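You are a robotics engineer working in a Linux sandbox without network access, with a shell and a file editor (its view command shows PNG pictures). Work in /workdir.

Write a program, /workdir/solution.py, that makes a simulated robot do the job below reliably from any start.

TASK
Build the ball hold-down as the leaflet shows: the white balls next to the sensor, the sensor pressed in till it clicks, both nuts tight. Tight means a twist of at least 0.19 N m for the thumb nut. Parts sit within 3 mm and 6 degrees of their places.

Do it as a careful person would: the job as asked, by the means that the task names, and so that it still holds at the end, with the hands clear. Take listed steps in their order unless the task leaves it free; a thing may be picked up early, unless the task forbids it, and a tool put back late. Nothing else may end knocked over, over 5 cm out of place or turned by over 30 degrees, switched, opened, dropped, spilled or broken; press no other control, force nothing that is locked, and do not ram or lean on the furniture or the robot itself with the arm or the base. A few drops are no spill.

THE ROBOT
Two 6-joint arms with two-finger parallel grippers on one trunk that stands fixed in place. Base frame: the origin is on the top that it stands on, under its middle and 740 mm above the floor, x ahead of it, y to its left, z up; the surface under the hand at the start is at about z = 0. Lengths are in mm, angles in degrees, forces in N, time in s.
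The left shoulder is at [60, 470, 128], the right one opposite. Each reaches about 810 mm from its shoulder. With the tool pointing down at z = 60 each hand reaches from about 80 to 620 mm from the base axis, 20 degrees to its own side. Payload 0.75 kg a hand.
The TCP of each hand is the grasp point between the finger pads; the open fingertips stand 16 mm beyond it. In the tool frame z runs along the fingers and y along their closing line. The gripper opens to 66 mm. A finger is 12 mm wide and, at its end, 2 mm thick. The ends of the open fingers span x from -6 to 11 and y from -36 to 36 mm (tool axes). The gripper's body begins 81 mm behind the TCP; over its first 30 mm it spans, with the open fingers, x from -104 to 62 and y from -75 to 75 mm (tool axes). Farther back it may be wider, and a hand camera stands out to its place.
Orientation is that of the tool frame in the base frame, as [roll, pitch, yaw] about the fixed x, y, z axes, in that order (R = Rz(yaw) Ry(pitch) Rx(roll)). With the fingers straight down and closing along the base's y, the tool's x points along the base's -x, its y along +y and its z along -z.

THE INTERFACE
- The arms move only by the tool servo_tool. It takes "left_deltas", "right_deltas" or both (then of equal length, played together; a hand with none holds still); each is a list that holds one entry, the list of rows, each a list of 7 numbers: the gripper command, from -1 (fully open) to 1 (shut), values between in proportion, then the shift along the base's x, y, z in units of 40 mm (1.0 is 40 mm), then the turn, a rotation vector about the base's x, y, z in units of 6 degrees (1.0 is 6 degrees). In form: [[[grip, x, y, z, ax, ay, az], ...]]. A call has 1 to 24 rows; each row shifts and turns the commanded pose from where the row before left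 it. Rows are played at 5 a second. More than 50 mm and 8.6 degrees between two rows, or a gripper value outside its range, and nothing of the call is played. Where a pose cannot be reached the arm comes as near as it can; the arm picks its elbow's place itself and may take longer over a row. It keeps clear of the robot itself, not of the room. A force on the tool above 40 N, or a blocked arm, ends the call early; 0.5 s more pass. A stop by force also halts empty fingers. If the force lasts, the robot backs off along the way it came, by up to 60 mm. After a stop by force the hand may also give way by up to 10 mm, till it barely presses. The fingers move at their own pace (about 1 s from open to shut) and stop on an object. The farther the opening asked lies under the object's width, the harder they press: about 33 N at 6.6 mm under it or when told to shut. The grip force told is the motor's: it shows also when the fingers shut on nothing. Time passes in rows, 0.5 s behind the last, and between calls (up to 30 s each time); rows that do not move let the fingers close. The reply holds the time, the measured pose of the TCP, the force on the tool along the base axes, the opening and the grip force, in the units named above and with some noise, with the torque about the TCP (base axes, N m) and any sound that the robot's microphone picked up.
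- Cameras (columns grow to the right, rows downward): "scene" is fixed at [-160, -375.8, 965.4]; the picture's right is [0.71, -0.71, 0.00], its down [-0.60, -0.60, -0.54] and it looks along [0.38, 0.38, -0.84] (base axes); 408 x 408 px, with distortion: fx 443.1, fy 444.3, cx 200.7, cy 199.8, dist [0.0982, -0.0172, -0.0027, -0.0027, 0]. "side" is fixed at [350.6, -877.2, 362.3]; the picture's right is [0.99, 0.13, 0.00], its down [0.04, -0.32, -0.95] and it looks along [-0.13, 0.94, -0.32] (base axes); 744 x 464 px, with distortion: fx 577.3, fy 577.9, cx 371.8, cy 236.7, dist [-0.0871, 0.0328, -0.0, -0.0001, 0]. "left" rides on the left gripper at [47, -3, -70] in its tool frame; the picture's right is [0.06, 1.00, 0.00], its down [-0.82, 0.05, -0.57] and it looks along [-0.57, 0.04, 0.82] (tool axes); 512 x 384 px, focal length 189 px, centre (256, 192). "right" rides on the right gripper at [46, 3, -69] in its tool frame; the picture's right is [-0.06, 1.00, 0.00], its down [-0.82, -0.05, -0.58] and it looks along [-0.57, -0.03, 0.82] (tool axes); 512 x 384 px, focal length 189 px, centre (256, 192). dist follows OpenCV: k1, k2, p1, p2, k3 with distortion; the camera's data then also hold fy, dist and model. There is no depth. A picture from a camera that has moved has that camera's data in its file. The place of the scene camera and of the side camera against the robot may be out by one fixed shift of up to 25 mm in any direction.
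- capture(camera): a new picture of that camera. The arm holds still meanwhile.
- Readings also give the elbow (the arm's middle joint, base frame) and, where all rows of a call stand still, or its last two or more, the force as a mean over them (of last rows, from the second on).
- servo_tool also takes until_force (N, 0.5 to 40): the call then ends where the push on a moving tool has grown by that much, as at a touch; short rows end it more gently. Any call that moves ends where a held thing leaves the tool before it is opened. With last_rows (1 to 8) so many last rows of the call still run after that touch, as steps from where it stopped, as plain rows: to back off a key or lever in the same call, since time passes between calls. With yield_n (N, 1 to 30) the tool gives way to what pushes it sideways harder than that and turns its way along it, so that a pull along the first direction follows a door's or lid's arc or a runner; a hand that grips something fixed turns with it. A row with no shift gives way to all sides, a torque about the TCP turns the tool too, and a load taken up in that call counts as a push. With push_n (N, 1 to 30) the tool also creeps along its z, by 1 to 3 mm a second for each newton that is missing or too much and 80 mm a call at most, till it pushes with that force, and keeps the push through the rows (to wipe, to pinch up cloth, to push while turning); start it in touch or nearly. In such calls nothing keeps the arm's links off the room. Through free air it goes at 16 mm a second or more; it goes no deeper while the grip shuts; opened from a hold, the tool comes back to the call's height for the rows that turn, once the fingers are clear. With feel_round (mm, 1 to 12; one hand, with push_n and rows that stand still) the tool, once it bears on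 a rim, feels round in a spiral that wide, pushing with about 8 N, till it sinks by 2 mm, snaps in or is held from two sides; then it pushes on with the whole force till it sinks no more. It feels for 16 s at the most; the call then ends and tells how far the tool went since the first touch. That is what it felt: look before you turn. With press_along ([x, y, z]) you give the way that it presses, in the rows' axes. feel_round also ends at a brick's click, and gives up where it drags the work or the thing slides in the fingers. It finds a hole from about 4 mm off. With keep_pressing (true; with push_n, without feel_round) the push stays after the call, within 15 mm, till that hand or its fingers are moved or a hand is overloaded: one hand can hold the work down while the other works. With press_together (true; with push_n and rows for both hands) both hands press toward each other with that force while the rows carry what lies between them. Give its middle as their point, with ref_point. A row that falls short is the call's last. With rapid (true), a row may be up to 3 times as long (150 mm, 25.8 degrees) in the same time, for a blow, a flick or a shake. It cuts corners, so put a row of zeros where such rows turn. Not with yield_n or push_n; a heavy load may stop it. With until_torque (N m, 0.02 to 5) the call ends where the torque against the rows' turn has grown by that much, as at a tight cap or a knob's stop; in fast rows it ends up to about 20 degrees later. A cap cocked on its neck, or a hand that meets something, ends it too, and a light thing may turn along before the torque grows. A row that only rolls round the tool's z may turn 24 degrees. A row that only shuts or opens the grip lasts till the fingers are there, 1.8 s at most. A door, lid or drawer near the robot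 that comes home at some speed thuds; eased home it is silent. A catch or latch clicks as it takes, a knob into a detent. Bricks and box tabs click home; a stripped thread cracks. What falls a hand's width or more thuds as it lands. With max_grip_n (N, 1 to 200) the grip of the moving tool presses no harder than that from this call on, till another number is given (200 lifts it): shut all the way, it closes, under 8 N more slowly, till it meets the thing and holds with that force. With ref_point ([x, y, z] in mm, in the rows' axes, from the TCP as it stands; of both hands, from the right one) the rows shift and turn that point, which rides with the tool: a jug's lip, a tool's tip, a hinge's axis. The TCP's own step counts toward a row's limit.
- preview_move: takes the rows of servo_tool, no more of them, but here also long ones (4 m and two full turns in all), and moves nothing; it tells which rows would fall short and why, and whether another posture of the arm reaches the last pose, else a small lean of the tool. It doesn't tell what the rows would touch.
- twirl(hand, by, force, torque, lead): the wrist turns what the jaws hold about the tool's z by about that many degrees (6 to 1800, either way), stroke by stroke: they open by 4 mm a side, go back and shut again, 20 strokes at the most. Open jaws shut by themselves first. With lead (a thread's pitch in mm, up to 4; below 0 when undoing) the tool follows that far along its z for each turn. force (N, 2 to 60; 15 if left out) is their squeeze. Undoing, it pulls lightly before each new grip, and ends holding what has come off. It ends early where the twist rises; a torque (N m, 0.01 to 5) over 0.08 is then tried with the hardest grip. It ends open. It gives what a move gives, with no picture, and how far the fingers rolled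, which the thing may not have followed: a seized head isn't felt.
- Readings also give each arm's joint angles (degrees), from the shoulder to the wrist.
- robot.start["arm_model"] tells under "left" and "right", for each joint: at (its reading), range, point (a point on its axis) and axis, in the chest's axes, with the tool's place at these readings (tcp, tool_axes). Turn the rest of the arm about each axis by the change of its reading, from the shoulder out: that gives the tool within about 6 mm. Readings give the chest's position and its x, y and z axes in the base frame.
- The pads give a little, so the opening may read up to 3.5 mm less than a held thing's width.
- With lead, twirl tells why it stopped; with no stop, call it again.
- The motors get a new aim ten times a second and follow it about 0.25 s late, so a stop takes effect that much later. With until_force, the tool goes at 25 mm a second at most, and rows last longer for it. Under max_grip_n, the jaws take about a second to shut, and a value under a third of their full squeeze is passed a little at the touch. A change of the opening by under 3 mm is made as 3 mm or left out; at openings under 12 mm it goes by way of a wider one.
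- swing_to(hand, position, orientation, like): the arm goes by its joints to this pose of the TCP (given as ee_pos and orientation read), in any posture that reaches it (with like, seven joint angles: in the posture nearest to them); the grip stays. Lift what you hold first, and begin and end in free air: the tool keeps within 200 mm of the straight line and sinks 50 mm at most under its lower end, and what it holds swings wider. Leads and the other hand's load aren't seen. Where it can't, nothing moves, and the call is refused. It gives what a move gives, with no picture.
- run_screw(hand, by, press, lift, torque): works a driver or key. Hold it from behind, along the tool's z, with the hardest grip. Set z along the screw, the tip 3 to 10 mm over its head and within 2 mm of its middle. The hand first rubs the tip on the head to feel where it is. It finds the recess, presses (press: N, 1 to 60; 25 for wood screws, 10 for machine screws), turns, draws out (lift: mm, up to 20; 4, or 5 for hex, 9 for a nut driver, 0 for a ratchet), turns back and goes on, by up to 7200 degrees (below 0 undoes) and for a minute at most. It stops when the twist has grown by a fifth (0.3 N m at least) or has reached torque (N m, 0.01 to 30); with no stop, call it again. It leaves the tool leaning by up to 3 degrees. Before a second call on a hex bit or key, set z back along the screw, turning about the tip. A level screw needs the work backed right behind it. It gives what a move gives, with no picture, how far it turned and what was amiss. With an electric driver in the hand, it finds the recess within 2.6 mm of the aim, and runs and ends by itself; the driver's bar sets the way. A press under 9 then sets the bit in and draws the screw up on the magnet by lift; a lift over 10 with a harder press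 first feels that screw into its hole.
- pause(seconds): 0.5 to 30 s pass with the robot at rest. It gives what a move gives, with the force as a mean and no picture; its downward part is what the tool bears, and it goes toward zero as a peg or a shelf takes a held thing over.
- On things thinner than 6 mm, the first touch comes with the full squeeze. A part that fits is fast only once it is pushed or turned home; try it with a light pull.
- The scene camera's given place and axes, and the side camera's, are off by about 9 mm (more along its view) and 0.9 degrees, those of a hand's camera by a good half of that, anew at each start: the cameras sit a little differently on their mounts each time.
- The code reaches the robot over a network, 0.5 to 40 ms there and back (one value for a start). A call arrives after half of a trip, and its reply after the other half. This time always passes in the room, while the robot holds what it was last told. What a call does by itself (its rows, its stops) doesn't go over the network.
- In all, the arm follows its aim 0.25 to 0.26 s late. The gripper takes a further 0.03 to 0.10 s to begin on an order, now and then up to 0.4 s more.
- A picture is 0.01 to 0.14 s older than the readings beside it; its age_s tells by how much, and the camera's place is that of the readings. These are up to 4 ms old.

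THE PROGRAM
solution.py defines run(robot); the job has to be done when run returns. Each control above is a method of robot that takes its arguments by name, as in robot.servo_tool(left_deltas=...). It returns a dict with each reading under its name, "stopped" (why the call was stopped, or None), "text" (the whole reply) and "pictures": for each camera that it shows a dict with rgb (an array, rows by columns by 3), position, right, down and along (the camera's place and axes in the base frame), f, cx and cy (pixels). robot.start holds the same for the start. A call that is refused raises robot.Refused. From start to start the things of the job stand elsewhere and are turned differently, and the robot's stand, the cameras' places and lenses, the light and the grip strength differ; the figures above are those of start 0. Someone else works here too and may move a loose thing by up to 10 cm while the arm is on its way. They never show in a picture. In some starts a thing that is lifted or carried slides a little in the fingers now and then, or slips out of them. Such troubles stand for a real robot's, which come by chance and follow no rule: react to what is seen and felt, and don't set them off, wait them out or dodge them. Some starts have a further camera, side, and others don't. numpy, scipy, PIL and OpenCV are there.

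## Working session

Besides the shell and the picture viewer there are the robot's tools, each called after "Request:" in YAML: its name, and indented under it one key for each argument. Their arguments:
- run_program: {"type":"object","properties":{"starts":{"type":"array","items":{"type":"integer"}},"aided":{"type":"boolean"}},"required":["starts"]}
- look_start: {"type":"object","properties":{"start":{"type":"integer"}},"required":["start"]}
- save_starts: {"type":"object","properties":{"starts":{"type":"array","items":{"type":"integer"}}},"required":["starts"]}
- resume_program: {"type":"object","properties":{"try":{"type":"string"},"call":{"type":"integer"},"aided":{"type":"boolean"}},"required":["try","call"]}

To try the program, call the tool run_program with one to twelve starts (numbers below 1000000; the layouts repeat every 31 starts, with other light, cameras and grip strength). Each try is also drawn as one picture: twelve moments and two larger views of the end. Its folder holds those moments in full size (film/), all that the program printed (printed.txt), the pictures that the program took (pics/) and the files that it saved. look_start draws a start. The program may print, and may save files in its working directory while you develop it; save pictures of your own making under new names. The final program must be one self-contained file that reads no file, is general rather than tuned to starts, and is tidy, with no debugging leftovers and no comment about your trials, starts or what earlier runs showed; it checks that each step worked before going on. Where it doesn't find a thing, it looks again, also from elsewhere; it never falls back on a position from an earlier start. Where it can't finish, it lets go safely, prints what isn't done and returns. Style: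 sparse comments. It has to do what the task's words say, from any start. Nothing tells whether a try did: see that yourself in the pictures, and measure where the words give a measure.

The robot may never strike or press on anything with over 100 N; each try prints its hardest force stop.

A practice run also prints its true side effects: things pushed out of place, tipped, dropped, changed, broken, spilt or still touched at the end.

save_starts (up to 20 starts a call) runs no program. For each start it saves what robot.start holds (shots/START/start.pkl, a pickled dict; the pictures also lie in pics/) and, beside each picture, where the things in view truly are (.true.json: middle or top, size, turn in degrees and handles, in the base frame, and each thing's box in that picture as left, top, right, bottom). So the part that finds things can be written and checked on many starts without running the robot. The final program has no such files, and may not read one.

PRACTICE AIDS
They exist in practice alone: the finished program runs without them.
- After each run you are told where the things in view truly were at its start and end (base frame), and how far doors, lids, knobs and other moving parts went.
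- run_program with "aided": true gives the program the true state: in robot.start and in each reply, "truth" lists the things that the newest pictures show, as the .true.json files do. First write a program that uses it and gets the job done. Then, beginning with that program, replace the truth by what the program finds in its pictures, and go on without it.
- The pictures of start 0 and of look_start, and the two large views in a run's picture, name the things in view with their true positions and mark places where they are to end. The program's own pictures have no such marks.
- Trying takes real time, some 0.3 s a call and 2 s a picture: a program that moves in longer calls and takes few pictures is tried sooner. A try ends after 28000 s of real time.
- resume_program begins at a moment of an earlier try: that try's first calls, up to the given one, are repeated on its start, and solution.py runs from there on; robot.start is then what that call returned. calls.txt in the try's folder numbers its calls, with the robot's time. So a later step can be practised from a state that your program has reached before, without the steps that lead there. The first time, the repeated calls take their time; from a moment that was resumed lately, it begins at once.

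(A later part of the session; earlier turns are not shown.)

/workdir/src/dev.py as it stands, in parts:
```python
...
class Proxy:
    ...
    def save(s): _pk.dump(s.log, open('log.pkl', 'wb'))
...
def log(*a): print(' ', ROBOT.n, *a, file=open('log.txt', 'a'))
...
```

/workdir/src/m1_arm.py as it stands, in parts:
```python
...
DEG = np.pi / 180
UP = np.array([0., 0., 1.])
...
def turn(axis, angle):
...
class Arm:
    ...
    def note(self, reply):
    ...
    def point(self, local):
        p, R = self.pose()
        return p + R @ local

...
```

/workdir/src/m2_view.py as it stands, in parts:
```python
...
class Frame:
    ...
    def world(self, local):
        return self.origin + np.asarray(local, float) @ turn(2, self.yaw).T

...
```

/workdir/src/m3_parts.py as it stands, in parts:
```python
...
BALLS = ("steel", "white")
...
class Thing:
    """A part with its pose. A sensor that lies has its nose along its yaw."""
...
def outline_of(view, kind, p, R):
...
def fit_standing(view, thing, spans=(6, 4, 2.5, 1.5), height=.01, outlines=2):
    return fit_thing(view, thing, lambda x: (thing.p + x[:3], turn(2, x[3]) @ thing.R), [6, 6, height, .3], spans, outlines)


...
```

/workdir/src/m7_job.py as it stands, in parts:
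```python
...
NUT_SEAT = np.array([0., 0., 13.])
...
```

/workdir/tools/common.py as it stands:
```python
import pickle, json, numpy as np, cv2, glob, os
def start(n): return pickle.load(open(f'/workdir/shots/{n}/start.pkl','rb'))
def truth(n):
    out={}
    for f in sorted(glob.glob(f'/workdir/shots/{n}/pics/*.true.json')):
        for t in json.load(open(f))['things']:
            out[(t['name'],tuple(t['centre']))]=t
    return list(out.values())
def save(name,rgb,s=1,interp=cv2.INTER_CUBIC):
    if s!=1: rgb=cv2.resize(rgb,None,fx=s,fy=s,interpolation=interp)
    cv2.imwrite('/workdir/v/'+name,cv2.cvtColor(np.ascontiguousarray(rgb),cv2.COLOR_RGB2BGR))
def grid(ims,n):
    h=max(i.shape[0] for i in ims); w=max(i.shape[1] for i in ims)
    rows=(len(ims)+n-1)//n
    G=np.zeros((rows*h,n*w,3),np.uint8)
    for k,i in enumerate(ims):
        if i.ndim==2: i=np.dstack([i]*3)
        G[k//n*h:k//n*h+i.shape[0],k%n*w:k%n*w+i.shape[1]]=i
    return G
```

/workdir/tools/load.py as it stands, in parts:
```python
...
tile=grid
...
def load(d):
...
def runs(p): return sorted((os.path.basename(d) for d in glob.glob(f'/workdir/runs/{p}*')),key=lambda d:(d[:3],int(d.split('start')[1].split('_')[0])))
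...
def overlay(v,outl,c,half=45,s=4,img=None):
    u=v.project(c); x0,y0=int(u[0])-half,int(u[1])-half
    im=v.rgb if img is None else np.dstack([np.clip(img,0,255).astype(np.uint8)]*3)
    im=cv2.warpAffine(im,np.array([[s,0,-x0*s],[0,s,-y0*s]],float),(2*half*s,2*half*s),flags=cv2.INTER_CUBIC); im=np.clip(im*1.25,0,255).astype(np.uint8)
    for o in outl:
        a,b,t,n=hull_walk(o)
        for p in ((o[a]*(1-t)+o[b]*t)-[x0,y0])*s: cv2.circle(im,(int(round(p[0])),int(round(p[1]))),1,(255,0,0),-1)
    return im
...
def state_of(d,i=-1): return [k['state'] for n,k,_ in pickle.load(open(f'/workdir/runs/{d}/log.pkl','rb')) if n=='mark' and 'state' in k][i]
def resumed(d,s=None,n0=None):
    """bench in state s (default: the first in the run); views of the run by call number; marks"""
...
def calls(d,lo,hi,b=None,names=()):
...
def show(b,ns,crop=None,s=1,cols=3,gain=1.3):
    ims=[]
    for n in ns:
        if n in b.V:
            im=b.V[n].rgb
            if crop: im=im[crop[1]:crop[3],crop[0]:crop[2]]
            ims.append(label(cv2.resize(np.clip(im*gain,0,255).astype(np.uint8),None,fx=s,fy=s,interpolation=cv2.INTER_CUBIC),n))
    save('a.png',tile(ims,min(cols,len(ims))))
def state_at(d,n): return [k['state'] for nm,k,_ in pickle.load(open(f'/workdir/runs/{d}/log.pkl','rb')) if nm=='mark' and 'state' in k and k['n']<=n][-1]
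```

```bash
cd /workdir; sed -n '/the nuts/,$p' runs/034_start4/log.txt | cut -c1-160; sed -n '/the nuts/,$p' runs/034_start0/log.txt | cut -c1-160; cd tools; cat > t.py <<'E'
from load import *
b=resumed('034_start4')
calls('034_start4',432,464,b,('nut',))
show(b,[n for n in b.V if 432<=n<=506],crop=(156,70,356,270),s=1.7,cols=4)
E
python t.py | cut -c1-200
```

```text
  361 the nuts [309 -5 31 y-90 t0]
  374 stroke left -150..150 z 57.5 [-1.5  0.8 -0.3] [309 -4 31 y-90 t0]
  384 stroke left -150..150 z 56.6 [-2.9  0.6  0.2] [307 -4 31 y-89 t0]
  396 stroke left -150..150 z 56.0 [-1.2  0.8 -0.4] [307 -3 31 y-89 t0]
  403 stroke left -150..150 z 55.0 [-3.   0.6 -0.1] [306 -3 31 y-88 t0]
  414 stroke left -150..150 z 54.4 [-2.8  0.7  0.5] [304 -2 31 y-87 t0]
  422 stroke left -150..150 z 53.4 [-0.8  0.3 -0.2] [304 -2 31 y-87 t0]
  433 stroke left -150..150 z 52.8 [-0.8  0.3 -0.5] [304 -2 31 y-87 t0]
  443 twists 0.05 0.16 0.17 -0.03 [305 -4 31 y-88 t0]
  443 stroke left -150..19 z 51.9 [-0.5  6.9  0.2] [305 -4 31 y-88 t0]
  457 twists 0.01 -0.03 0.06 [311 -9 31 y-92 t0]
  460 twists 0.14 0.05 [311 -9 31 y-92 t0]
  460 stroke left -150..157 z 51.7 [ 4.5 17.3  1. ] [311 -9 31 y-92 t0]
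  463 TROUBLE the nut is not seen on its stud left [292.6 116.3  66.7] 36.0 None
  472 TROUBLE the nut is not seen on its stud left [312.3 116.8  88.8] 36.0 None
  481 TROUBLE the nut is not seen on its stud left [313.9 108.2  85.3] 36.0 None
  497 twists 0.02 -0.01 0.08 [316 -25 31 y-96 t0]
  502 twists 0.10 0.10 0.09 0.01 [318 -28 31 y-98 t0]
  503 stroke left -150..149 z 51.5 [-9.6 -2.9  1.2] [318 -28 31 y-98 t0]
  506 TROUBLE the nut is not seen on its stud left [303.2  83.   68.6] 36.0 None
  363 the nuts [331 40 31 y-90 t0]
  373 stroke left -150..150 z 57.8 [-0.6  0.3 -0.5] [331 41 31 y-90 t0]
  381 stroke left -150..149 z 56.9 [ 0.7 -0.3  1.2] [331 41 31 y-90 t0]
  388 stroke left -150..150 z 56.2 [-1.1 -0.   0.8] [330 41 31 y-90 t0]
  399 stroke left -150..150 z 55.4 [-0.5  0.1  0.4] [330 41 31 y-89 t0]
  411 stroke left -150..150 z 54.5 [ 0.5 -0.2  0.3] [330 41 31 y-89 t0]
  417 stroke left -150..149 z 53.6 [-2.1  0.6  0.5] [329 42 31 y-89 t0]
  428 stroke left -150..150 z 52.9 [-0.1 -0.3 -1. ] [329 42 31 y-89 t0]
  439 twists 0.22 0.27 0.20 0.21 0.17 0.14 [329 42 31 y-89 t0]
  439 stroke left -150..5 z 52.2 [-0.4  0.2  0. ] [329 42 31 y-89 t0]
  452 stroke right -150..149 z 57.5 [ 0.1 -0.9 -1.5] [328 41 31 y-89 t0]
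  459 stroke right -150..149 z 57.0 [-0.8 -3.4 -0.8] [327 41 31 y-90 t0]
  466 stroke right -150..149 z 56.2 [ 0.9 -1.7  1. ] [326 40 31 y-90 t0]
  476 stroke right -150..150 z 55.7 [ 0.7 -0.4 -0.9] [326 40 31 y-90 t0]
  484 stroke right -150..150 z 54.6 [1.4 0.2 0.8] [326 40 31 y-90 t0]
  493 stroke right -150..150 z 53.3 [ 0.2 -0.7 -1. ] [325 40 31 y-91 t0]
  505 stroke right -150..150 z 52.6 [-0.5 -2.7 -0.7] [324 39 31 y-91 t0]
  523 twists 0.06 0.10 0.14 0.15 0.20 0.26 0.23 0.26 0.17 0.12 [323 39 31 y-92 t0]
  523 stroke right -150..-48 z 51.8 [ 0.1  0.8 -4.3] [323 39 31 y-92 t0]
  525 tightening the nuts [323 39 31 y-92 t0]
432 l 21 until_torque=0.13 tips [291.4 115.2  49.5] tilt 1 F [-0.6, 1.0, 0.9] w 24.7   ([308.0, -76.0, 58.0], 0) ([299.0, 112.0, 53.0], 0)
433 l 20 until_torque=0.13 tips [295.5 110.9  49.3] tilt 1 F [-0.4, -0.6, -0.2] w 24.7   ([308.0, -76.0, 58.0], 0) ([299.0, 112.0, 52.0], 0)
434 l 1 tips [295.3 111.5  49.4] tilt 1 F [-1.3, 0.8, -1.7] w 35.5   ([308.0, -76.0, 58.0], 0) ([299.0, 112.0, 52.0], 0)
435 l 15 tips [295.3 108.9  49. ] tilt 0 F [0.1, 0.0, -0.9] w 35.5   ([308.0, -76.0, 58.0], 0) ([299.0, 112.0, 52.0], 0)
436 capture left
      tag=plate x=[-0.62  0.67 -0.3  -0.   -0.    0.  ] support=0.87 matched=[142.   0.   0.] seen=[164   0   0]
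437 l 2 tips [292.9 108.9  49.2] tilt 0 F [-0.3, -0.2, 0.1] w 35.5   ([308.0, -76.0, 58.0], 0) ([299.0, 112.0, 52.0], 0)
438 l 1 tips [292.4 108.6  49. ] tilt 1 F [2.0, -0.9, -0.2] w 24.8   ([308.0, -76.0, 58.0], 0) ([299.0, 112.0, 52.0], 0)
439 l 21 until_torque=0.13 tips [288.4 119.5  49.2] tilt 2 F [-3.1, 5.5, 2.6] w 23.8   ([308.0, -76.0, 58.0], 0) ([299.0, 111.0, 52.0], 0)
440 l 2 tips [288.7 120.7  49. ] tilt 2 F [-2.9, 6.7, -0.1] w 23.3   ([308.0, -76.0, 58.0], 0) ([300.0, 111.0, 52.0], 0)
441 l 2 tips [289.8 121.1  49.2] tilt 2 F [-2.3, 5.5, 0.8] w 23.0   ([308.0, -77.0, 58.0], 0) ([300.0, 111.0, 52.0], 0)
442 l 2 tips [290.2 122.   49.2] tilt 2 F [-2.4, 6.6, -0.4] w 22.3   ([308.0, -77.0, 58.0], 0) ([301.0, 111.0, 52.0], 0)
443 l 2 tips [291.5 122.   49.2] tilt 2 F [-4.0, 9.1, 4.5] w 21.1   ([308.0, -78.0, 58.0], 0) ([301.0, 109.0, 52.0], 0)
444 l 1 tips [290.8 117.2  49.6] tilt 2 F [0.0, 1.2, -1.2] w 36.0   ([308.0, -78.0, 58.0], 0) ([301.0, 109.0, 52.0], 0)
445 l 9 tips [292.4 109.3  49.6] tilt 0 F [0.9, 0.1, -1.3] w 36.0   ([308.0, -78.0, 58.0], 0) ([301.0, 109.0, 52.0], 0)
446 capture left
      tag=plate x=[ 1.53 -2.78 -0.43  0.   -0.   -0.01] support=0.86 matched=[140.   0.   0.] seen=[163   0   0]
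447 l 2 tips [295.5 105.7  49.7] tilt 0 F [-0.9, 1.6, -0.4] w 36.0   ([308.0, -78.0, 58.0], 0) ([301.0, 109.0, 52.0], 0)
448 l 2 tips [295.3 107.6  49.8] tilt 0 F [0.3, -1.6, 0.1] w 36.0   ([308.0, -78.0, 58.0], 0) ([301.0, 109.0, 52.0], 0)
449 l 2 tips [294.7 106.8  50. ] tilt 0 F [-0.6, 0.0, 0.2] w 36.0   ([308.0, -78.0, 58.0], 0) ([301.0, 109.0, 52.0], 0)
450 l 2 tips [296.5 105.4  49.8] tilt 0 F [1.3, -0.3, 0.2] w 36.0   ([308.0, -78.0, 58.0], 0) ([301.0, 109.0, 52.0], 0)
451 l 2 tips [296.2 106.   49.9] tilt 0 F [2.1, -2.1, 0.5] w 36.0   ([308.0, -78.0, 58.0], 0) ([301.0, 109.0, 52.0], 0)
452 l 2 tips [296.1 106.   49.9] tilt 0 F [0.8, -1.5, 1.1] w 36.0   ([308.0, -78.0, 58.0], 0) ([301.0, 109.0, 52.0], 0)
453 l 1 tips [295.  106.7  49.7] tilt 0 F [1.6, -0.7, -0.3] w 24.8   ([308.0, -78.0, 58.0], 0) ([301.0, 109.0, 52.0], 0)
454 l 21 until_torque=0.13 tips [290.1 118.3  49.8] tilt 2 F [-0.5, 0.8, 0.9] w 0.0  stopped in row 20 (left hand): the held thing left the tool; the commanded pose is now the measured one ([308.0, -8
455 l 2 tips [290.2 118.4  49.9] tilt 2 F [-1.2, 1.3, -0.4] w 0.0   ([308.0, -83.0, 58.0], 0) ([314.0, 105.0, 52.0], 0)
456 l 2 tips [290.5 118.3  50. ] tilt 2 F [-0.4, 1.5, 0.0] w 0.0   ([308.0, -83.0, 58.0], 0) ([314.0, 105.0, 52.0], 0)
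457 l 2 tips [290.9 118.7  50. ] tilt 2 F [-1.5, 1.3, 2.6] w 0.0   ([308.0, -83.0, 58.0], 0) ([314.0, 105.0, 52.0], 0)
458 l 20 until_torque=0.13 tips [301.3 124.9  49.7] tilt 3 F [-2.9, 11.0, 8.6] w 0.0   ([308.0, -83.0, 58.0], 0) ([315.0, 105.0, 52.0], 0)
459 l 2 tips [301.8 125.1  49.5] tilt 3 F [-1.4, 11.0, 4.7] w 0.0   ([308.0, -83.0, 58.0], 0) ([315.0, 105.0, 52.0], 0)
460 l 2 tips [302.5 125.5  49.6] tilt 3 F [-0.9, 10.3, 5.7] w 0.0   ([308.0, -83.0, 58.0], 0) ([315.0, 105.0, 52.0], 0)
461 l 1 tips [308.4 128.9  49.9] tilt 2 F [1.4, 10.0, 2.3] w 34.7   ([307.0, -95.0, 58.0], 0) ([311.0, 92.0, 52.0], 0)
462 l 16 tips [292.3 113.5  50.7] tilt 2 F [-0.7, 1.0, -0.1] w 36.0   ([307.0, -100.0, 58.0], 0) ([318.0, 88.0, 52.0], 0)
463 capture left
      tag=plate x=[-5.35  0.14 -0.3  -0.    0.   -0.07] support=0.04 matched=[6. 0. 0.] seen=[165   0   0]
464 l 1 tips [292.9 113.5  50.7] tilt 2 F [0.5, 1.0, -0.2] w 36.0   ([307.0, -100.0, 58.0], 0) ([318.0, 88.0, 52.0], 0)
```

View /workdir/v/a.png

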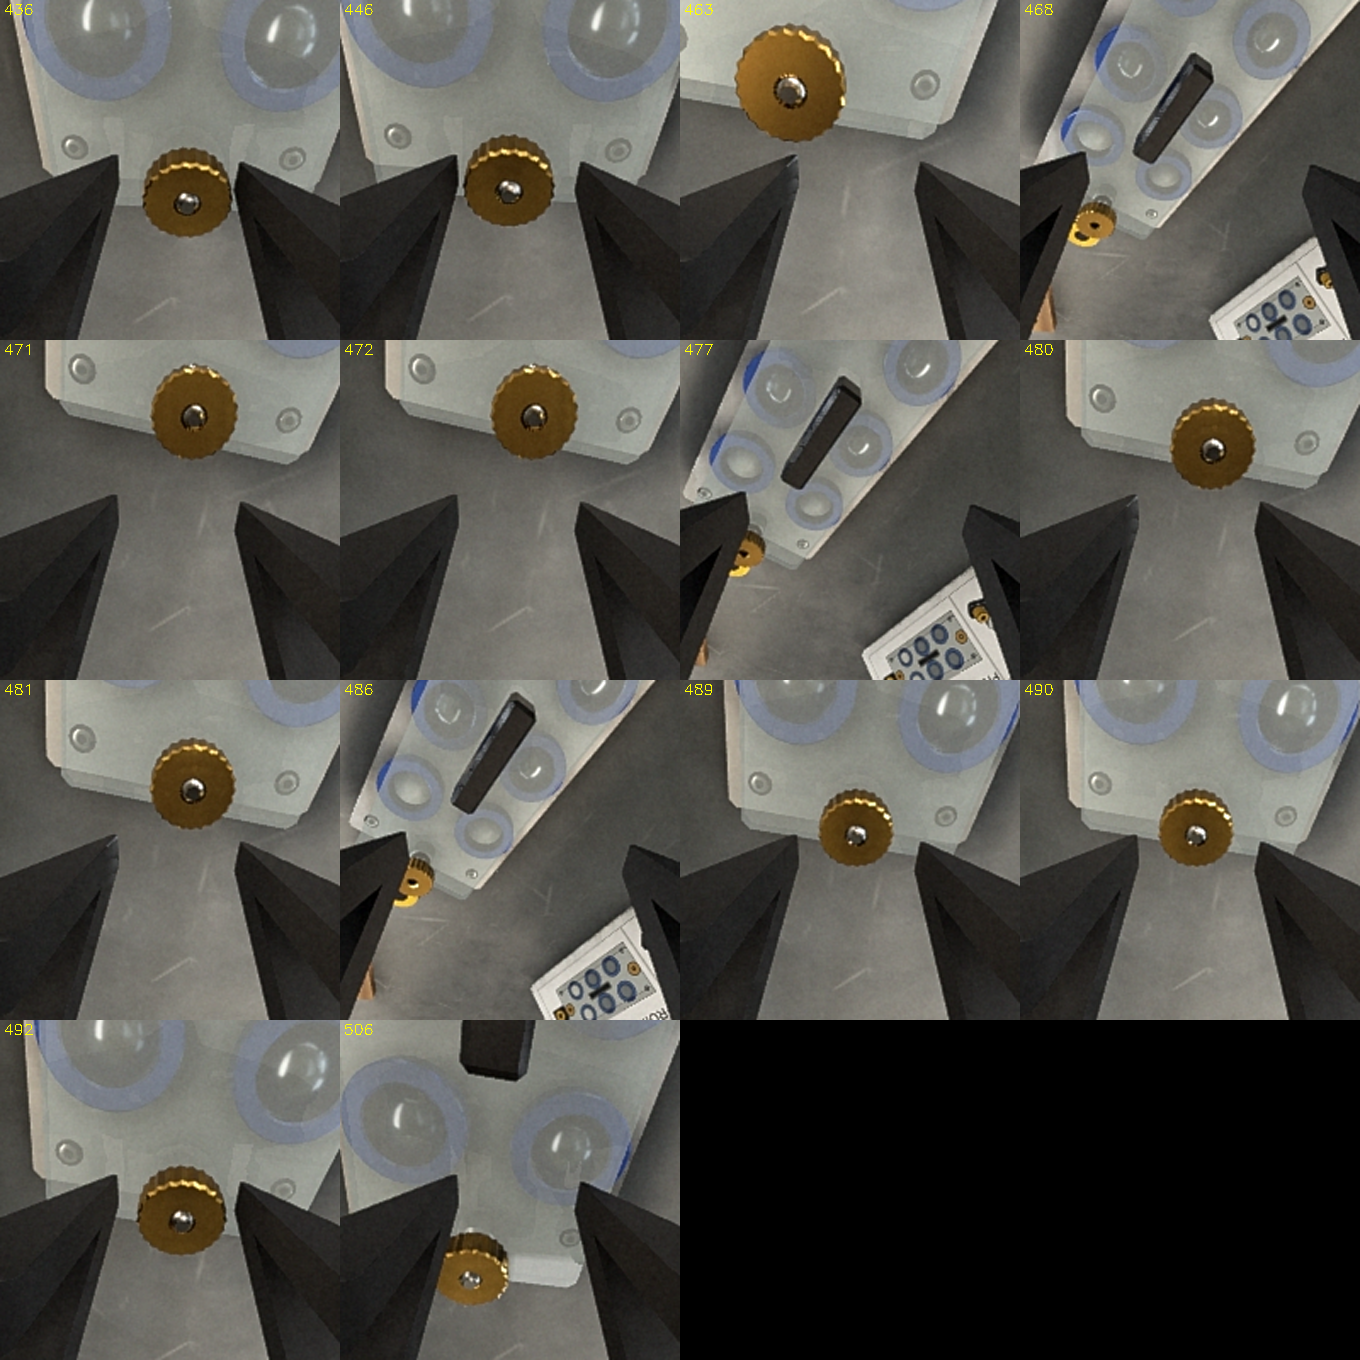

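```bash
cd /workdir/tools; cat > t.py <<'E'
from load import *
for d,rng in (('034_start4',list(range(430,444))+list(range(453,458))+list(range(493,503))),('034_start0',list(range(431,440))+list(range(510,524)))):
    b=resumed(d); print(d)
    for n in rng:
        nm,k,rep=b.replies[n]
        if nm!='servo_tool': continue
        h='left' if 'left_deltas' in k else 'right'; a=b.arms[h=='right']; a.note(rep)
        print(n,h[0],len(k[h+'_deltas'][0]),'q6 %.1f'%(a.q[5]/DEG),'T %.2f'%a.twist,rep[h+'_ft_torque'],'F',rep[h+'_wrist_force'],'grip',rep[h+'_gripper_force'],a.width,np.round(a.point(NUT_SEAT),1),(rep['stopped'] or '')[:60],rep.get('heard') or '')
for d in runs('03'):
    L=pickle.load(open(f'/workdir/runs/{d}/log.pkl','rb'))
    print(d,[np.round(np.median([r[h+'_gripper_force'] for n,k,r in L if n=='servo_tool' and h+'_deltas' in k and k[h+'_deltas'][0][-1][0]==1 and r[h+'_gripper_width']>10] or [0]),1) for h in('left','right')])
E
python t.py | cut -c1-200
```

```text
034_start4
430 l 2 q6 -150.4 T 0.01 [0.01, -0.01, 0.01] F [0.9, 0.5, 0.6] grip 0.0 35.7 [293.5 111.7  52.9]  
431 l 1 q6 -150.6 T -0.05 [-0.08, 0.14, -0.05] F [0.0, 1.6, 0.0] grip 33.0 24.7 [293.1 111.7  53. ]  
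432 l 21 q6 2.0 T 0.09 [0.17, -0.14, 0.09] F [-0.6, 1.0, 0.9] grip 32.4 24.7 [293.  112.6  52.5]  
433 l 20 q6 150.1 T 0.07 [-0.12, -0.12, 0.07] F [-0.4, -0.6, -0.2] grip 33.0 24.7 [292.9 112.2  52.3]  
434 l 1 q6 150.1 T -0.05 [-0.06, 0.0, -0.05] F [-1.3, 0.8, -1.7] grip 0.1 35.5 [292.7 112.8  52.4]  
435 l 15 q6 -149.6 T -0.06 [-0.01, 0.02, -0.06] F [0.1, 0.0, -0.9] grip 0.0 35.5 [295.2 111.9  52. ]  
437 l 2 q6 -149.8 T -0.03 [-0.03, -0.02, -0.03] F [-0.3, -0.2, 0.1] grip 0.0 35.5 [292.8 111.9  52.2]  
438 l 1 q6 -149.8 T -0.02 [0.0, 0.15, -0.03] F [2.0, -0.9, -0.2] grip 33.2 24.8 [292.3 111.6  52. ]  
439 l 21 q6 2.4 T 0.22 [0.12, -0.09, 0.22] F [-3.1, 5.5, 2.6] grip 32.8 23.8 [290.  116.9  52.2]  
440 l 2 q6 6.7 T 0.08 [0.05, -0.08, 0.08] F [-2.9, 6.7, -0.1] grip 33.4 23.3 [290.2 117.9  51.9]  
441 l 2 q6 10.7 T 0.19 [0.2, -0.01, 0.18] F [-2.3, 5.5, 0.8] grip 32.5 23.0 [291.1 118.3  52.1]  
442 l 2 q6 14.4 T 0.20 [0.04, -0.05, 0.2] F [-2.4, 6.6, -0.4] grip 32.8 22.3 [291.3 119.2  52.1]  
443 l 2 q6 18.8 T 0.00 [0.08, -0.11, 0.0] F [-4.0, 9.1, 4.5] grip 33.1 21.1 [292.4 119.   52.1]  
453 l 1 q6 -149.9 T 0.04 [0.0, 0.05, 0.04] F [1.6, -0.7, -0.3] grip 33.1 24.8 [294.8 109.7  52.7]  
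454 l 21 q6 -12.6 T -0.00 [-0.04, -0.02, 0.0] F [-0.5, 0.8, 0.9] grip 24.7 0.0 [292.4 116.2  52.8] stopped in row 20 (left hand): the held thing left the tool; 
455 l 2 q6 -9.3 T 0.04 [-0.02, -0.01, 0.04] F [-1.2, 1.3, -0.4] grip 25.0 0.0 [292.4 116.2  52.9]  
456 l 2 q6 -5.2 T 0.00 [0.05, 0.03, 0.0] F [-0.4, 1.5, 0.0] grip 25.0 0.0 [292.5 116.   53. ]  
457 l 2 q6 -1.2 T 0.09 [0.01, -0.02, 0.09] F [-1.5, 1.3, 2.6] grip 25.3 0.0 [292.7 116.2  53. ]  
493 l 1 q6 -150.1 T 0.07 [0.14, 0.05, 0.07] F [-0.7, -1.2, 5.6] grip 33.3 24.5 [312.   88.3  51.7]  
494 l 21 q6 -59.0 T -0.04 [0.03, 0.02, -0.04] F [-0.3, 0.1, 2.3] grip 25.9 0.0 [303.6  85.   52.5] stopped in row 14 (left hand): the held thing left the tool; 
495 l 2 q6 -55.7 T 0.05 [0.0, -0.05, 0.05] F [-0.9, 0.9, 2.6] grip 25.7 0.0 [303.4  85.1  52.4]  
496 l 2 q6 -51.7 T 0.02 [0.04, -0.01, 0.02] F [-1.4, 0.1, 3.5] grip 25.8 0.0 [303.1  85.3  52.3]  
497 l 2 q6 -47.8 T 0.11 [-0.01, -0.01, 0.11] F [-1.7, 0.8, 3.5] grip 25.7 0.0 [303.2  85.4  52.3]  
498 l 21 q6 104.2 T 0.16 [0.07, 0.0, 0.16] F [-4.6, 6.7, 6.7] grip 25.9 0.0 [302.6  90.5  52. ]  
499 l 2 q6 108.2 T 0.13 [-0.03, -0.03, 0.13] F [-4.7, 9.4, 4.4] grip 25.4 0.0 [303.   90.7  52.1]  
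500 l 2 q6 112.1 T 0.13 [0.0, -0.03, 0.13] F [-3.4, 8.2, 4.8] grip 25.3 0.0 [303.4  91.   52.3]  
501 l 2 q6 115.8 T 0.12 [0.0, 0.02, 0.12] F [-4.2, 9.3, 3.6] grip 25.9 0.0 [303.8  91.4  52.2]  
502 l 2 q6 120.1 T 0.04 [0.03, -0.02, 0.04] F [-0.9, 1.0, -1.4] grip 25.8 0.0 [303.7  87.2  52.2]  
034_start0
432 l 1 q6 -149.9 T -0.02 [0.05, 0.14, -0.03] F [1.2, 0.3, -0.4] grip 33.1 24.6 [326.  159.2  52.4]  
433 l 21 q6 -18.2 T -0.18 [-0.04, 0.0, -0.18] F [-0.8, -0.1, -0.1] grip 32.4 24.6 [325.6 159.5  52. ] stopped in row 19 (left hand): the torque grew by the amount 
434 l 2 q6 -15.7 T 0.25 [0.02, -0.07, 0.25] F [0.7, 0.3, 0.2] grip 33.0 24.6 [325.6 159.5  52. ]  
435 l 2 q6 -11.6 T 0.30 [-0.03, -0.03, 0.3] F [0.0, -0.8, 0.7] grip 33.0 24.6 [325.5 159.5  52.1]  
436 l 2 q6 -7.3 T 0.23 [0.04, -0.06, 0.23] F [-0.2, -0.5, 0.5] grip 32.7 24.2 [325.6 159.6  52.1]  
437 l 2 q6 -3.4 T 0.24 [0.04, -0.01, 0.24] F [0.0, 1.2, -0.1] grip 33.3 24.6 [325.6 159.5  52.2]  
438 l 2 q6 0.4 T 0.20 [0.0, -0.02, 0.2] F [0.2, 0.8, 0.5] grip 33.0 24.6 [325.5 159.6  52.2]  
439 l 2 q6 4.6 T 0.17 [0.2, -0.18, 0.17] F [-1.1, -0.1, -1.0] grip 32.7 24.2 [325.5 159.7  52.2]  
510 r 2 q6 -150.2 T 0.03 [-0.02, 0.04, 0.03] F [1.1, 3.8, 0.2] grip 0.5 35.9 [321.9 -33.5  47.6]  
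511 r 2 q6 -150.1 T 0.04 [0.03, 0.01, 0.04] F [-2.0, -1.6, -0.4] grip 0.1 35.9 [322.2 -33.3  47.8]  
512 r 1 q6 -150.1 T -0.00 [0.04, -0.02, 0.0] F [-2.6, -4.2, 0.0] grip 33.3 24.6 [322.4 -33.5  47.9]  
513 r 21 q6 -87.0 T -0.11 [0.04, -0.13, -0.11] F [0.0, -0.8, 1.9] grip 32.9 24.6 [321.5 -32.2  47.8] stopped in row 10 (right hand): the torque grew by the amoun 
514 r 2 q6 -84.1 T 0.09 [0.05, 0.0, 0.09] F [0.2, 0.0, -0.1] grip 33.2 24.6 [321.5 -32.2  47.8]  
515 r 2 q6 -79.8 T 0.13 [-0.11, 0.1, 0.13] F [0.1, 0.1, 0.1] grip 32.9 24.6 [321.6 -32.   47.8]  
516 r 2 q6 -76.2 T 0.17 [-0.12, 0.11, 0.17] F [1.0, 1.8, 1.3] grip 33.4 24.6 [321.6 -31.9  47.8]  
517 r 2 q6 -72.0 T 0.18 [-0.09, 0.11, 0.18] F [1.0, 0.9, 2.4] grip 33.3 24.6 [321.7 -31.9  47.8]  
518 r 2 q6 -68.2 T 0.23 [-0.12, 0.12, 0.23] F [1.2, 0.6, 3.6] grip 32.5 24.6 [321.8 -31.8  47.8]  
519 r 2 q6 -64.3 T 0.29 [-0.11, 0.06, 0.29] F [1.8, 2.0, 2.5] grip 33.2 24.6 [321.8 -31.7  47.7]  
520 r 2 q6 -60.2 T 0.26 [0.02, -0.06, 0.26] F [1.2, 1.9, -0.2] grip 33.1 24.6 [321.9 -31.6  47.7]  
521 r 2 q6 -56.3 T 0.29 [0.03, -0.12, 0.29] F [1.7, 1.1, 0.8] grip 32.9 24.6 [322.2 -31.4  47.7]  
522 r 2 q6 -52.3 T 0.20 [0.03, -0.05, 0.2] F [1.5, 0.4, 0.4] grip 33.2 24.6 [322.3 -32.   47.7]  
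523 r 2 q6 -48.1 T 0.15 [0.01, -0.01, 0.15] F [0.1, -0.5, 0.5] grip 32.9 24.6 [322.4 -32.1  47.6]  
030_start29 [np.float64(0.0), np.float64(11.1)]
031_start29 [np.float64(0.0), np.float64(29.0)]
032_start29 [np.float64(28.9), np.float64(29.0)]
033_start0 [np.float64(33.0), np.float64(33.0)]
033_start1 [np.float64(25.9), np.float64(26.0)]
033_start2 [np.float64(21.9), np.float64(22.0)]
033_start3 [np.float64(32.9), np.float64(32.8)]
033_start4 [np.float64(32.9), np.float64(32.7)]
033_start5 [np.float64(32.9), np.float64(0.0)]
034_start0 [np.float64(32.9), np.float64(33.0)]
034_start1 [np.float64(26.0), np.float64(25.9)]
034_start2 [np.float64(21.9), np.float64(22.0)]
034_start3 [np.float64(33.0), np.float64(33.0)]
034_start4 [np.float64(33.0), np.float64(33.0)]
034_start5 [np.float64(33.0), np.float64(33.0)]
```

```bash
cd /workdir/tools; cat > t.py <<'E'
from load import *
for d,rng in (('034_start4',list(range(430,444))+list(range(453,455))+list(range(493,495))),('034_start0',list(range(431,441))+list(range(510,525)))):
    b=resumed(d); print(d)
    for n in rng:
        nm,k,rep=b.replies[n]
        if nm!='servo_tool': continue
        h='left' if 'left_deltas' in k else 'right'; a=b.arms[h=='right']; a.note(rep)
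        print(n,h[0],'q6 %.1f'%(a.q[5]/DEG),'T %.2f'%a.twist,a.width,[(t['yaw'],t['centre'][2]) for t in rep['truth'] if 'nut' in t['name']],[(t['yaw']) for t in rep['truth'] if 'carrier' in t['name']])
print([t for t in rep['truth'] if 'nut' in t['name']])
print(b.replies[513][2]['text'])
E
python t.py | cut -c1-400; ls /workdir/runs/034_start0; cat /workdir/runs/034_start0/printed.txt | tail
```

```text
034_start4
430 l q6 -150.4 T 0.01 35.7 [(-96.0, 58.0), (4.0, 53.0)] [-87.0]
431 l q6 -150.6 T -0.05 24.7 [(-96.0, 58.0), (4.0, 53.0)] [-87.0]
432 l q6 2.0 T 0.09 24.7 [(-96.0, 58.0), (-147.0, 53.0)] [-87.0]
433 l q6 150.1 T 0.07 24.7 [(-95.0, 58.0), (64.0, 52.0)] [-87.0]
434 l q6 150.1 T -0.05 35.5 [(-95.0, 58.0), (64.0, 52.0)] [-87.0]
435 l q6 -149.6 T -0.06 35.5 [(-95.0, 58.0), (64.0, 52.0)] [-87.0]
437 l q6 -149.8 T -0.03 35.5 [(-95.0, 58.0), (64.0, 52.0)] [-87.0]
438 l q6 -149.8 T -0.02 24.8 [(-95.0, 58.0), (64.0, 52.0)] [-87.0]
439 l q6 2.4 T 0.22 23.8 [(-96.0, 58.0), (-23.0, 52.0)] [-87.0]
440 l q6 6.7 T 0.08 23.3 [(-96.0, 58.0), (-23.0, 52.0)] [-88.0]
441 l q6 10.7 T 0.19 23.0 [(-96.0, 58.0), (-23.0, 52.0)] [-88.0]
442 l q6 14.4 T 0.20 22.3 [(-96.0, 58.0), (-23.0, 52.0)] [-88.0]
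443 l q6 18.8 T 0.00 21.1 [(-96.0, 58.0), (-24.0, 52.0)] [-88.0]
453 l q6 -149.9 T 0.04 24.8 [(-96.0, 58.0), (-24.0, 52.0)] [-88.0]
454 l q6 -12.6 T -0.00 0.0 [(-100.0, 58.0), (-28.0, 52.0)] [-92.0]
493 l q6 -150.1 T 0.07 24.5 [(-102.0, 58.0), (-29.0, 52.0)] [-93.0]
494 l q6 -59.0 T -0.04 0.0 [(-104.0, 58.0), (-33.0, 52.0)] [-96.0]
034_start0
432 l q6 -149.9 T -0.02 24.6 [(-41.0, 52.0), (180.0, 58.0)] [-89.0]
433 l q6 -18.2 T -0.18 24.6 [(-174.0, 52.0), (180.0, 58.0)] [-89.0]
434 l q6 -15.7 T 0.25 24.6 [(-177.0, 52.0), (180.0, 58.0)] [-89.0]
435 l q6 -11.6 T 0.30 24.6 [(180.0, 52.0), (180.0, 58.0)] [-89.0]
436 l q6 -7.3 T 0.23 24.2 [(178.0, 52.0), (180.0, 58.0)] [-89.0]
437 l q6 -3.4 T 0.24 24.6 [(178.0, 52.0), (180.0, 58.0)] [-89.0]
438 l q6 0.4 T 0.20 24.6 [(178.0, 52.0), (180.0, 58.0)] [-89.0]
439 l q6 4.6 T 0.17 24.2 [(177.0, 52.0), (180.0, 58.0)] [-89.0]
440 l q6 4.8 T 0.03 36.3 [(177.0, 52.0), (180.0, 58.0)] [-89.0]
510 r q6 -150.2 T 0.03 35.9 [(175.0, 52.0), (-112.0, 52.0)] [-91.0]
511 r q6 -150.1 T 0.04 35.9 [(175.0, 52.0), (-112.0, 52.0)] [-91.0]
512 r q6 -150.1 T -0.00 24.6 [(175.0, 52.0), (-112.0, 52.0)] [-91.0]
513 r q6 -87.0 T -0.11 24.6 [(175.0, 52.0), (-175.0, 52.0)] [-92.0]
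514 r q6 -84.1 T 0.09 24.6 [(175.0, 52.0), (-178.0, 52.0)] [-92.0]
515 r q6 -79.8 T 0.13 24.6 [(175.0, 52.0), (177.0, 52.0)] [-92.0]
516 r q6 -76.2 T 0.17 24.6 [(175.0, 52.0), (174.0, 52.0)] [-92.0]
517 r q6 -72.0 T 0.18 24.6 [(175.0, 52.0), (170.0, 52.0)] [-92.0]
518 r q6 -68.2 T 0.23 24.6 [(175.0, 52.0), (166.0, 52.0)] [-92.0]
519 r q6 -64.3 T 0.29 24.6 [(175.0, 52.0), (162.0, 52.0)] [-92.0]
520 r q6 -60.2 T 0.26 24.6 [(175.0, 52.0), (159.0, 52.0)] [-92.0]
521 r q6 -56.3 T 0.29 24.6 [(175.0, 52.0), (159.0, 52.0)] [-92.0]
522 r q6 -52.3 T 0.20 24.6 [(175.0, 52.0), (159.0, 52.0)] [-92.0]
523 r q6 -48.1 T 0.15 24.6 [(175.0, 52.0), (159.0, 52.0)] [-92.0]
524 r q6 -47.8 T 0.02 35.5 [(175.0, 52.0), (159.0, 52.0)] [-92.0]
[{'name': 'thumb nut', 'centre': [326.0, 152.0, 52.0], 'size': [26.0, 26.0, 14.0], 'yaw': 175.0, 'tilt': 0, 'foot_top_z': [45.0, 59.0]}, {'name': 'thumb nut', 'centre': [321.0, -36.0, 52.0], 'size': [26.0, 26.0, 14.0], 'yaw': 159.0, 'tilt': 0, 'foot_top_z': [45.0, 59.0]}]
clock: 841.0
left_ee_pos: [266.0, 440.1, 257.9]
left_orientation: [180.0, 4.7, 88.7]
left_wrist_force: [0.5, 0.6, 0.0]
left_ft_torque: [0.01, -0.01, -0.01]
left_gripper_width: 36.3
left_gripper_force: 0.0
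left_joint angles: [3.8, -28.5, 0.0, 111.5, 4.7, 96.8, -87.0]
left_elbow: [-31.0, 476.0, 420.2]
right_ee_pos: [322.8, -39.8, 60.1]
right_orientation: [177.9, -0.2, -33.3]
right_wrist_force: [0.0, -0.8, 1.9]
right_ft_torque: [0.04, -0.13, -0.11]
right_gripper_width: 24.6
right_gripper_force: 32.9
right_joint angles: [58.6, 35.3, 0.0, 69.9, -0.2, 76.9, -88.1]
right_elbow: [175.9, -281.1, 337.9]
right joints allow a turn about the tool's z of: [260.0, -80.0]
chest position: [-0.1, -0.1, 127.9]
chest axes: [[1.0, 0.0, 0.0], [0.0, 1.0, 0.0], [0.0, 0.0, 1.0]]
stopped in row 10 (right hand): the torque grew by the amount asked; the commanded pose is now the measured one
calls.txt
film
film.png
log.pkl
log.txt
pics
printed.txt
solution.py
all steps gone through
```

```bash
cd /workdir
cd tools; cat > t.py <<'E'
from load import *
d='034_start2'
b=resumed(d)
calls(d,276,296,b,('cover',))
b=resumed(d,state_at(d,284))
ims=[]
for n in (284,)+tuple(n for n in b.V if 285<n<300):
    v=b.V[n]; c=b.room.carrier
    part=Thing('cover',c.world(29*UP),turn(2,c.yaw))
    f,fit=fit_standing(v,part,(8,5,3,2,1.5),2.5,1)
    print(n,f.p-part.p,fit.support,fit.exposure)
    ims.append(overlay(v,outline_of(v,'cover',part.p,part.R),part.p,half=70,s=4))
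    ims.append(overlay(v,outline_of(v,'cover',f.p,f.R),part.p,half=70,s=4,img=v.light*120))
save('a.png',tile(ims[:4],2))
E
python t.py | cut -c1-200
```

```text
276 l 2 tips [283.   -4.2  70.3] tilt 0 F [-1.7, 4.2, -1.9] w 13.6   ([280.0, -1.0, 78.0], 0)
277 l 2 tips [281.9  -4.5  69.5] tilt 0 F [0.8, -1.2, -1.3] w 13.6   ([278.0, -1.0, 77.0], 0)
278 l 5 tips [281.5  -4.5  61.1] tilt 0 F [-0.1, -0.5, 0.4] w 13.6   ([278.0, -1.0, 69.0], 0)
279 l 4 tips [281.4  -4.1  55.9] tilt 0 F [0.5, 0.3, 0.1] w 13.6   ([278.0, -1.0, 64.0], 0)
280 l 4 tips [281.6  -4.2  50.6] tilt 0 F [0.2, -0.4, 0.1] w 13.6   ([278.0, -1.0, 59.0], 0)
281 l 4 tips [281.3  -4.1  45.7] tilt 0 F [-0.1, 0.2, 2.3] w 13.6   ([278.0, -1.0, 54.0], 0)
282 l 1 tips [281.3  -4.2  45.3] tilt 0 F [0.8, -1.4, 5.6] w 26.2   ([278.0, -1.0, 54.0], 0)
283 l 4 tips [280.7  -4.8  81.5] tilt 1 F [0.9, -0.6, -1.3] w 26.5   ([278.0, -1.0, 54.0], 0)
284 capture left
      tag=plate x=[ 0.16  0.17 -0.07 -0.    0.    0.  ] support=0.96 matched=[151.   0.   0.] seen=[157   0   0]
      tag=sits kind=cover off=[-0.64  0.39  3.09] support=0.99 exposure=1.0
      tag=trouble text=the cover is not seen in its place
285 l 2 tips [280.8  -4.4  84.6] tilt 1 F [0.1, -0.3, -0.9] w 26.5   ([278.0, -1.0, 54.0], 0)
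286 l 1 tips [280.8  -4.6  85.9] tilt 1 F [1.0, -1.0, -1.4] w 66.0   ([278.0, -1.0, 54.0], 0)
287 l 7 tips [282.  -14.1 153.3] tilt 6 F [0.3, -0.4, -0.6] w 66.0   ([278.0, -1.0, 54.0], 0)
288 capture left
289 l 2 tips [288.  -19.3 138.8] tilt 6 F [-0.4, 1.5, 0.7] w 66.0   ([278.0, -1.0, 54.0], 0)
290 capture left
      tag=plate x=[ 0.36 -0.38 -0.3   0.    0.    0.  ] support=0.75 matched=[178.   0.  33.  58.  25.  28.  35.  27.   0.] seen=[184   0  53  74  65  56  35  46   0]
      tag=plate x=[-0.03  0.41  0.02  0.    0.    0.  ] support=0.97 matched=[177.   0.   0.] seen=[183   0   0]
      tag=sits kind=cover off=[-0.88 -0.08  3.03] support=0.99 exposure=1.0
291 l 18 tips [271.3 453.6 246.2] tilt 1 F [1.8, -1.2, 1.9] w 66.0   ([278.0, -1.0, 54.0], 0)
292 r 14 tips [248.5 -93.7 153.5] tilt 5 F [-0.3, -2.4, 0.0] w 66.0   ([278.0, -1.0, 54.0], 0)
293 capture right
294 r 14 tips [ 271.1 -450.3  243. ] tilt 0 F [1.5, -0.2, 0.5] w 66.0   ([278.0, -1.0, 54.0], 0)
295 l 14 tips [241.5  85.3 151.8] tilt 5 F [-0.8, 2.0, -0.7] w 66.0   ([278.0, -1.0, 54.0], 0)
296 capture left
284 [-0.64  0.46  3.04] 0.9893617021276596 1.0
288 [-0.78  0.47  3.55] 1.0 1.0
290 [-0.53  0.01  3.11] 0.9873417721518988 1.0
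293 [0.19 0.21 0.8 ] 1.0 1.0
296 [ 0.39 -2.    0.07] 1.0 1.0
298 [0. 0. 0.] 0.0 0.0
```

View /workdir/v/a.png

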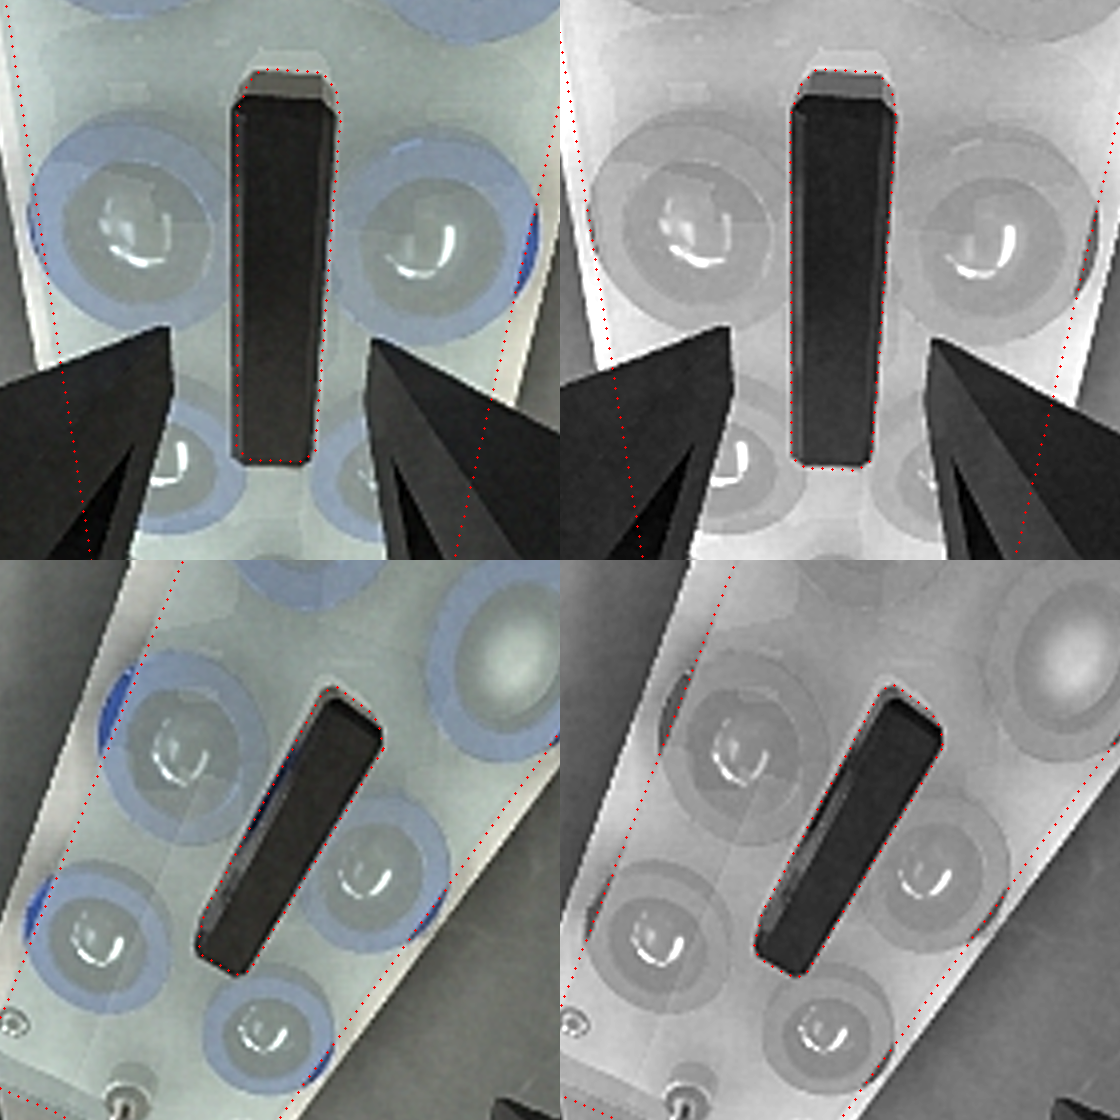

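```bash
cd /workdir/tools; cat > t.py <<'E'
from load import *
from collections import defaultdict
D=defaultdict(list)
for d in runs('033')+runs('034'):
    for n,k,r in pickle.load(open(f'/workdir/runs/{d}/log.pkl','rb')):
        if n=='mark' and k['tag']=='sits': D[k['kind']].append((d,k))
for kind,L in D.items():
    if kind in BALLS: print(kind,np.array([[k['middle'],k['bright']] for d,k in L]).T.round(2))
    elif kind=='cup':
        A=np.array([[*k['off'],k['support'],k['exposure']] for d,k in L if k['support']>.5]); print(kind,len(A),len(L),np.percentile(A,[0,10,50,90,100],axis=0))
    else:
        for d,k in L:
            if k['support']>.4: print(kind,d,k['n'],k['off'].round(1),round(k['support'],2),round(k['exposure'],2))
print(state_of('034_start0',0).keys())
b=resumed('034_start0'); print([t for t in b.replies[300][2]['truth'] if 'cover' in t['name']])
E
python t.py | cut -c1-300
```

```text
cup 70 97 [[-0.97 -1.53 -4.1   0.68  1.  ]
 [-0.15 -0.82 -2.14  0.79  1.  ]
 [ 0.15 -0.23 -1.29  0.87  1.  ]
 [ 0.5   0.3  -0.49  0.96  1.  ]
 [ 0.99  0.54  0.64  1.    1.  ]]
steel [[ 0.67  0.14  0.05  0.11  0.56  0.48  0.06  0.63  0.57  0.62  0.06 -0.01  0.08  0.01  0.53  0.69  0.62  0.54  0.58  0.1   0.11  0.52  0.44  0.09  0.04  0.05  0.44  0.47  0.18  0.21  0.2   0.2   0.18  0.2   0.21  0.19
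   0.61  0.54  0.5   0.6   0.73  0.64  0.53  0.1   0.08  0.09  0.1   0.6   0.54  0.59  0.53  0.45  0.44  0.48  0.39  0.63  0.48  0.44  0.65  0.68  0.64  0.69  0.66]
 [ 0.93  0.15  0.07  0.13  0.8   0.7   0.08  0.87  0.83  0.82  0.09  0.02  0.1   0.04  0.69  0.82  0.86  0.74  0.75  0.11  0.12  0.68  0.63  0.1   0.05  0.06  0.68  0.7   0.21  0.21  0.21  0.2   0.19  0.21  0.22  0.2
   0.92  0.79  0.77  0.92  0.98  0.89  0.7   0.12  0.1   0.12  0.12  0.79  0.86  0.85  0.76  0.71  0.55  0.73  0.59  0.9   0.7   0.55  0.84  0.98  1.03  0.91  0.87]]
white [[2.23 2.3  2.42 2.25 1.88 2.31 2.27 2.25 1.9  2.34 1.95 1.82 2.32 2.08 2.33 2.1 ]
 [2.32 2.4  2.49 2.33 1.92 2.39 2.35 2.3  1.94 2.4  1.98 1.85 2.38 2.11 2.4  2.18]]
sensor 033_start0 332 [ 0.1 -0.3  0.7] 1.0 0.86
sensor 034_start0 274 [ 0.1 -0.2  0.5] 1.0 0.86
sensor 034_start2 263 [ 0.1  0.3 -0.3] 0.89 0.9
sensor 034_start4 290 [ 0.1 -0.2  0.6] 1.0 0.96
sensor 034_start5 267 [ 0.2  0.3 -0. ] 0.86 0.9
cover 033_start0 352 [ 0.2  6.6 14.3] 0.67 0.4
cover 033_start0 358 [1.2 4.9 8.6] 0.55 0.59
cover 033_start0 420 [0.9 4.9 8.6] 0.54 0.61
cover 033_start0 474 [1.  4.9 8.7] 0.56 0.62
cover 033_start0 528 [0.9 2.9 8.2] 0.51 0.61
cover 033_start0 582 [0.9 4.7 8.5] 0.56 0.63
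cover 033_start0 636 [0.9 4.5 8. ] 0.56 0.61
cover 033_start0 690 [1.2 5.5 9.5] 0.55 0.61
cover 033_start0 744 [0.9 3.2 8. ] 0.55 0.63
cover 034_start0 300 [-0.4  0.4  2.6] 0.99 1.0
cover 034_start2 284 [-0.6  0.4  3.1] 0.99 1.0
cover 034_start2 290 [-0.9 -0.1  3. ] 0.99 1.0
cover 034_start2 351 [-0.9  0.1  3.3] 1.0 1.0
cover 034_start2 401 [-0.9 -4.3  1.9] 0.96 1.0
cover 034_start4 310 [ 0.2 -0.8  2.9] 1.0 1.0
cover 034_start5 291 [0.6 0.1 2.8] 0.89 1.0
nut 034_start0 333 [-0.1 -0.3 -0.7] 1.0 1.0
nut 034_start0 363 [-0.4 -0.1  0.5] 0.87 1.0
nut 034_start4 329 [ 0.1 -0.1 -1. ] 1.0 1.0
nut 034_start4 361 [-0.4  0.2  0.8] 0.87 1.0
nut 034_start5 315 [1.1 0.1 0.8] 0.99 1.0
dict_keys(['arms', 'busy', 'held', 'leaflet', 'carrier', 'tray', 'brown', 'things', 'fitted'])
[{'name': 'ball cover', 'centre': [331.0, 60.0, 54.0], 'size': [212.0, 84.0, 27.0], 'yaw': -90.0, 'tilt': 0, 'foot_top_z': [40.0, 67.0]}]
```

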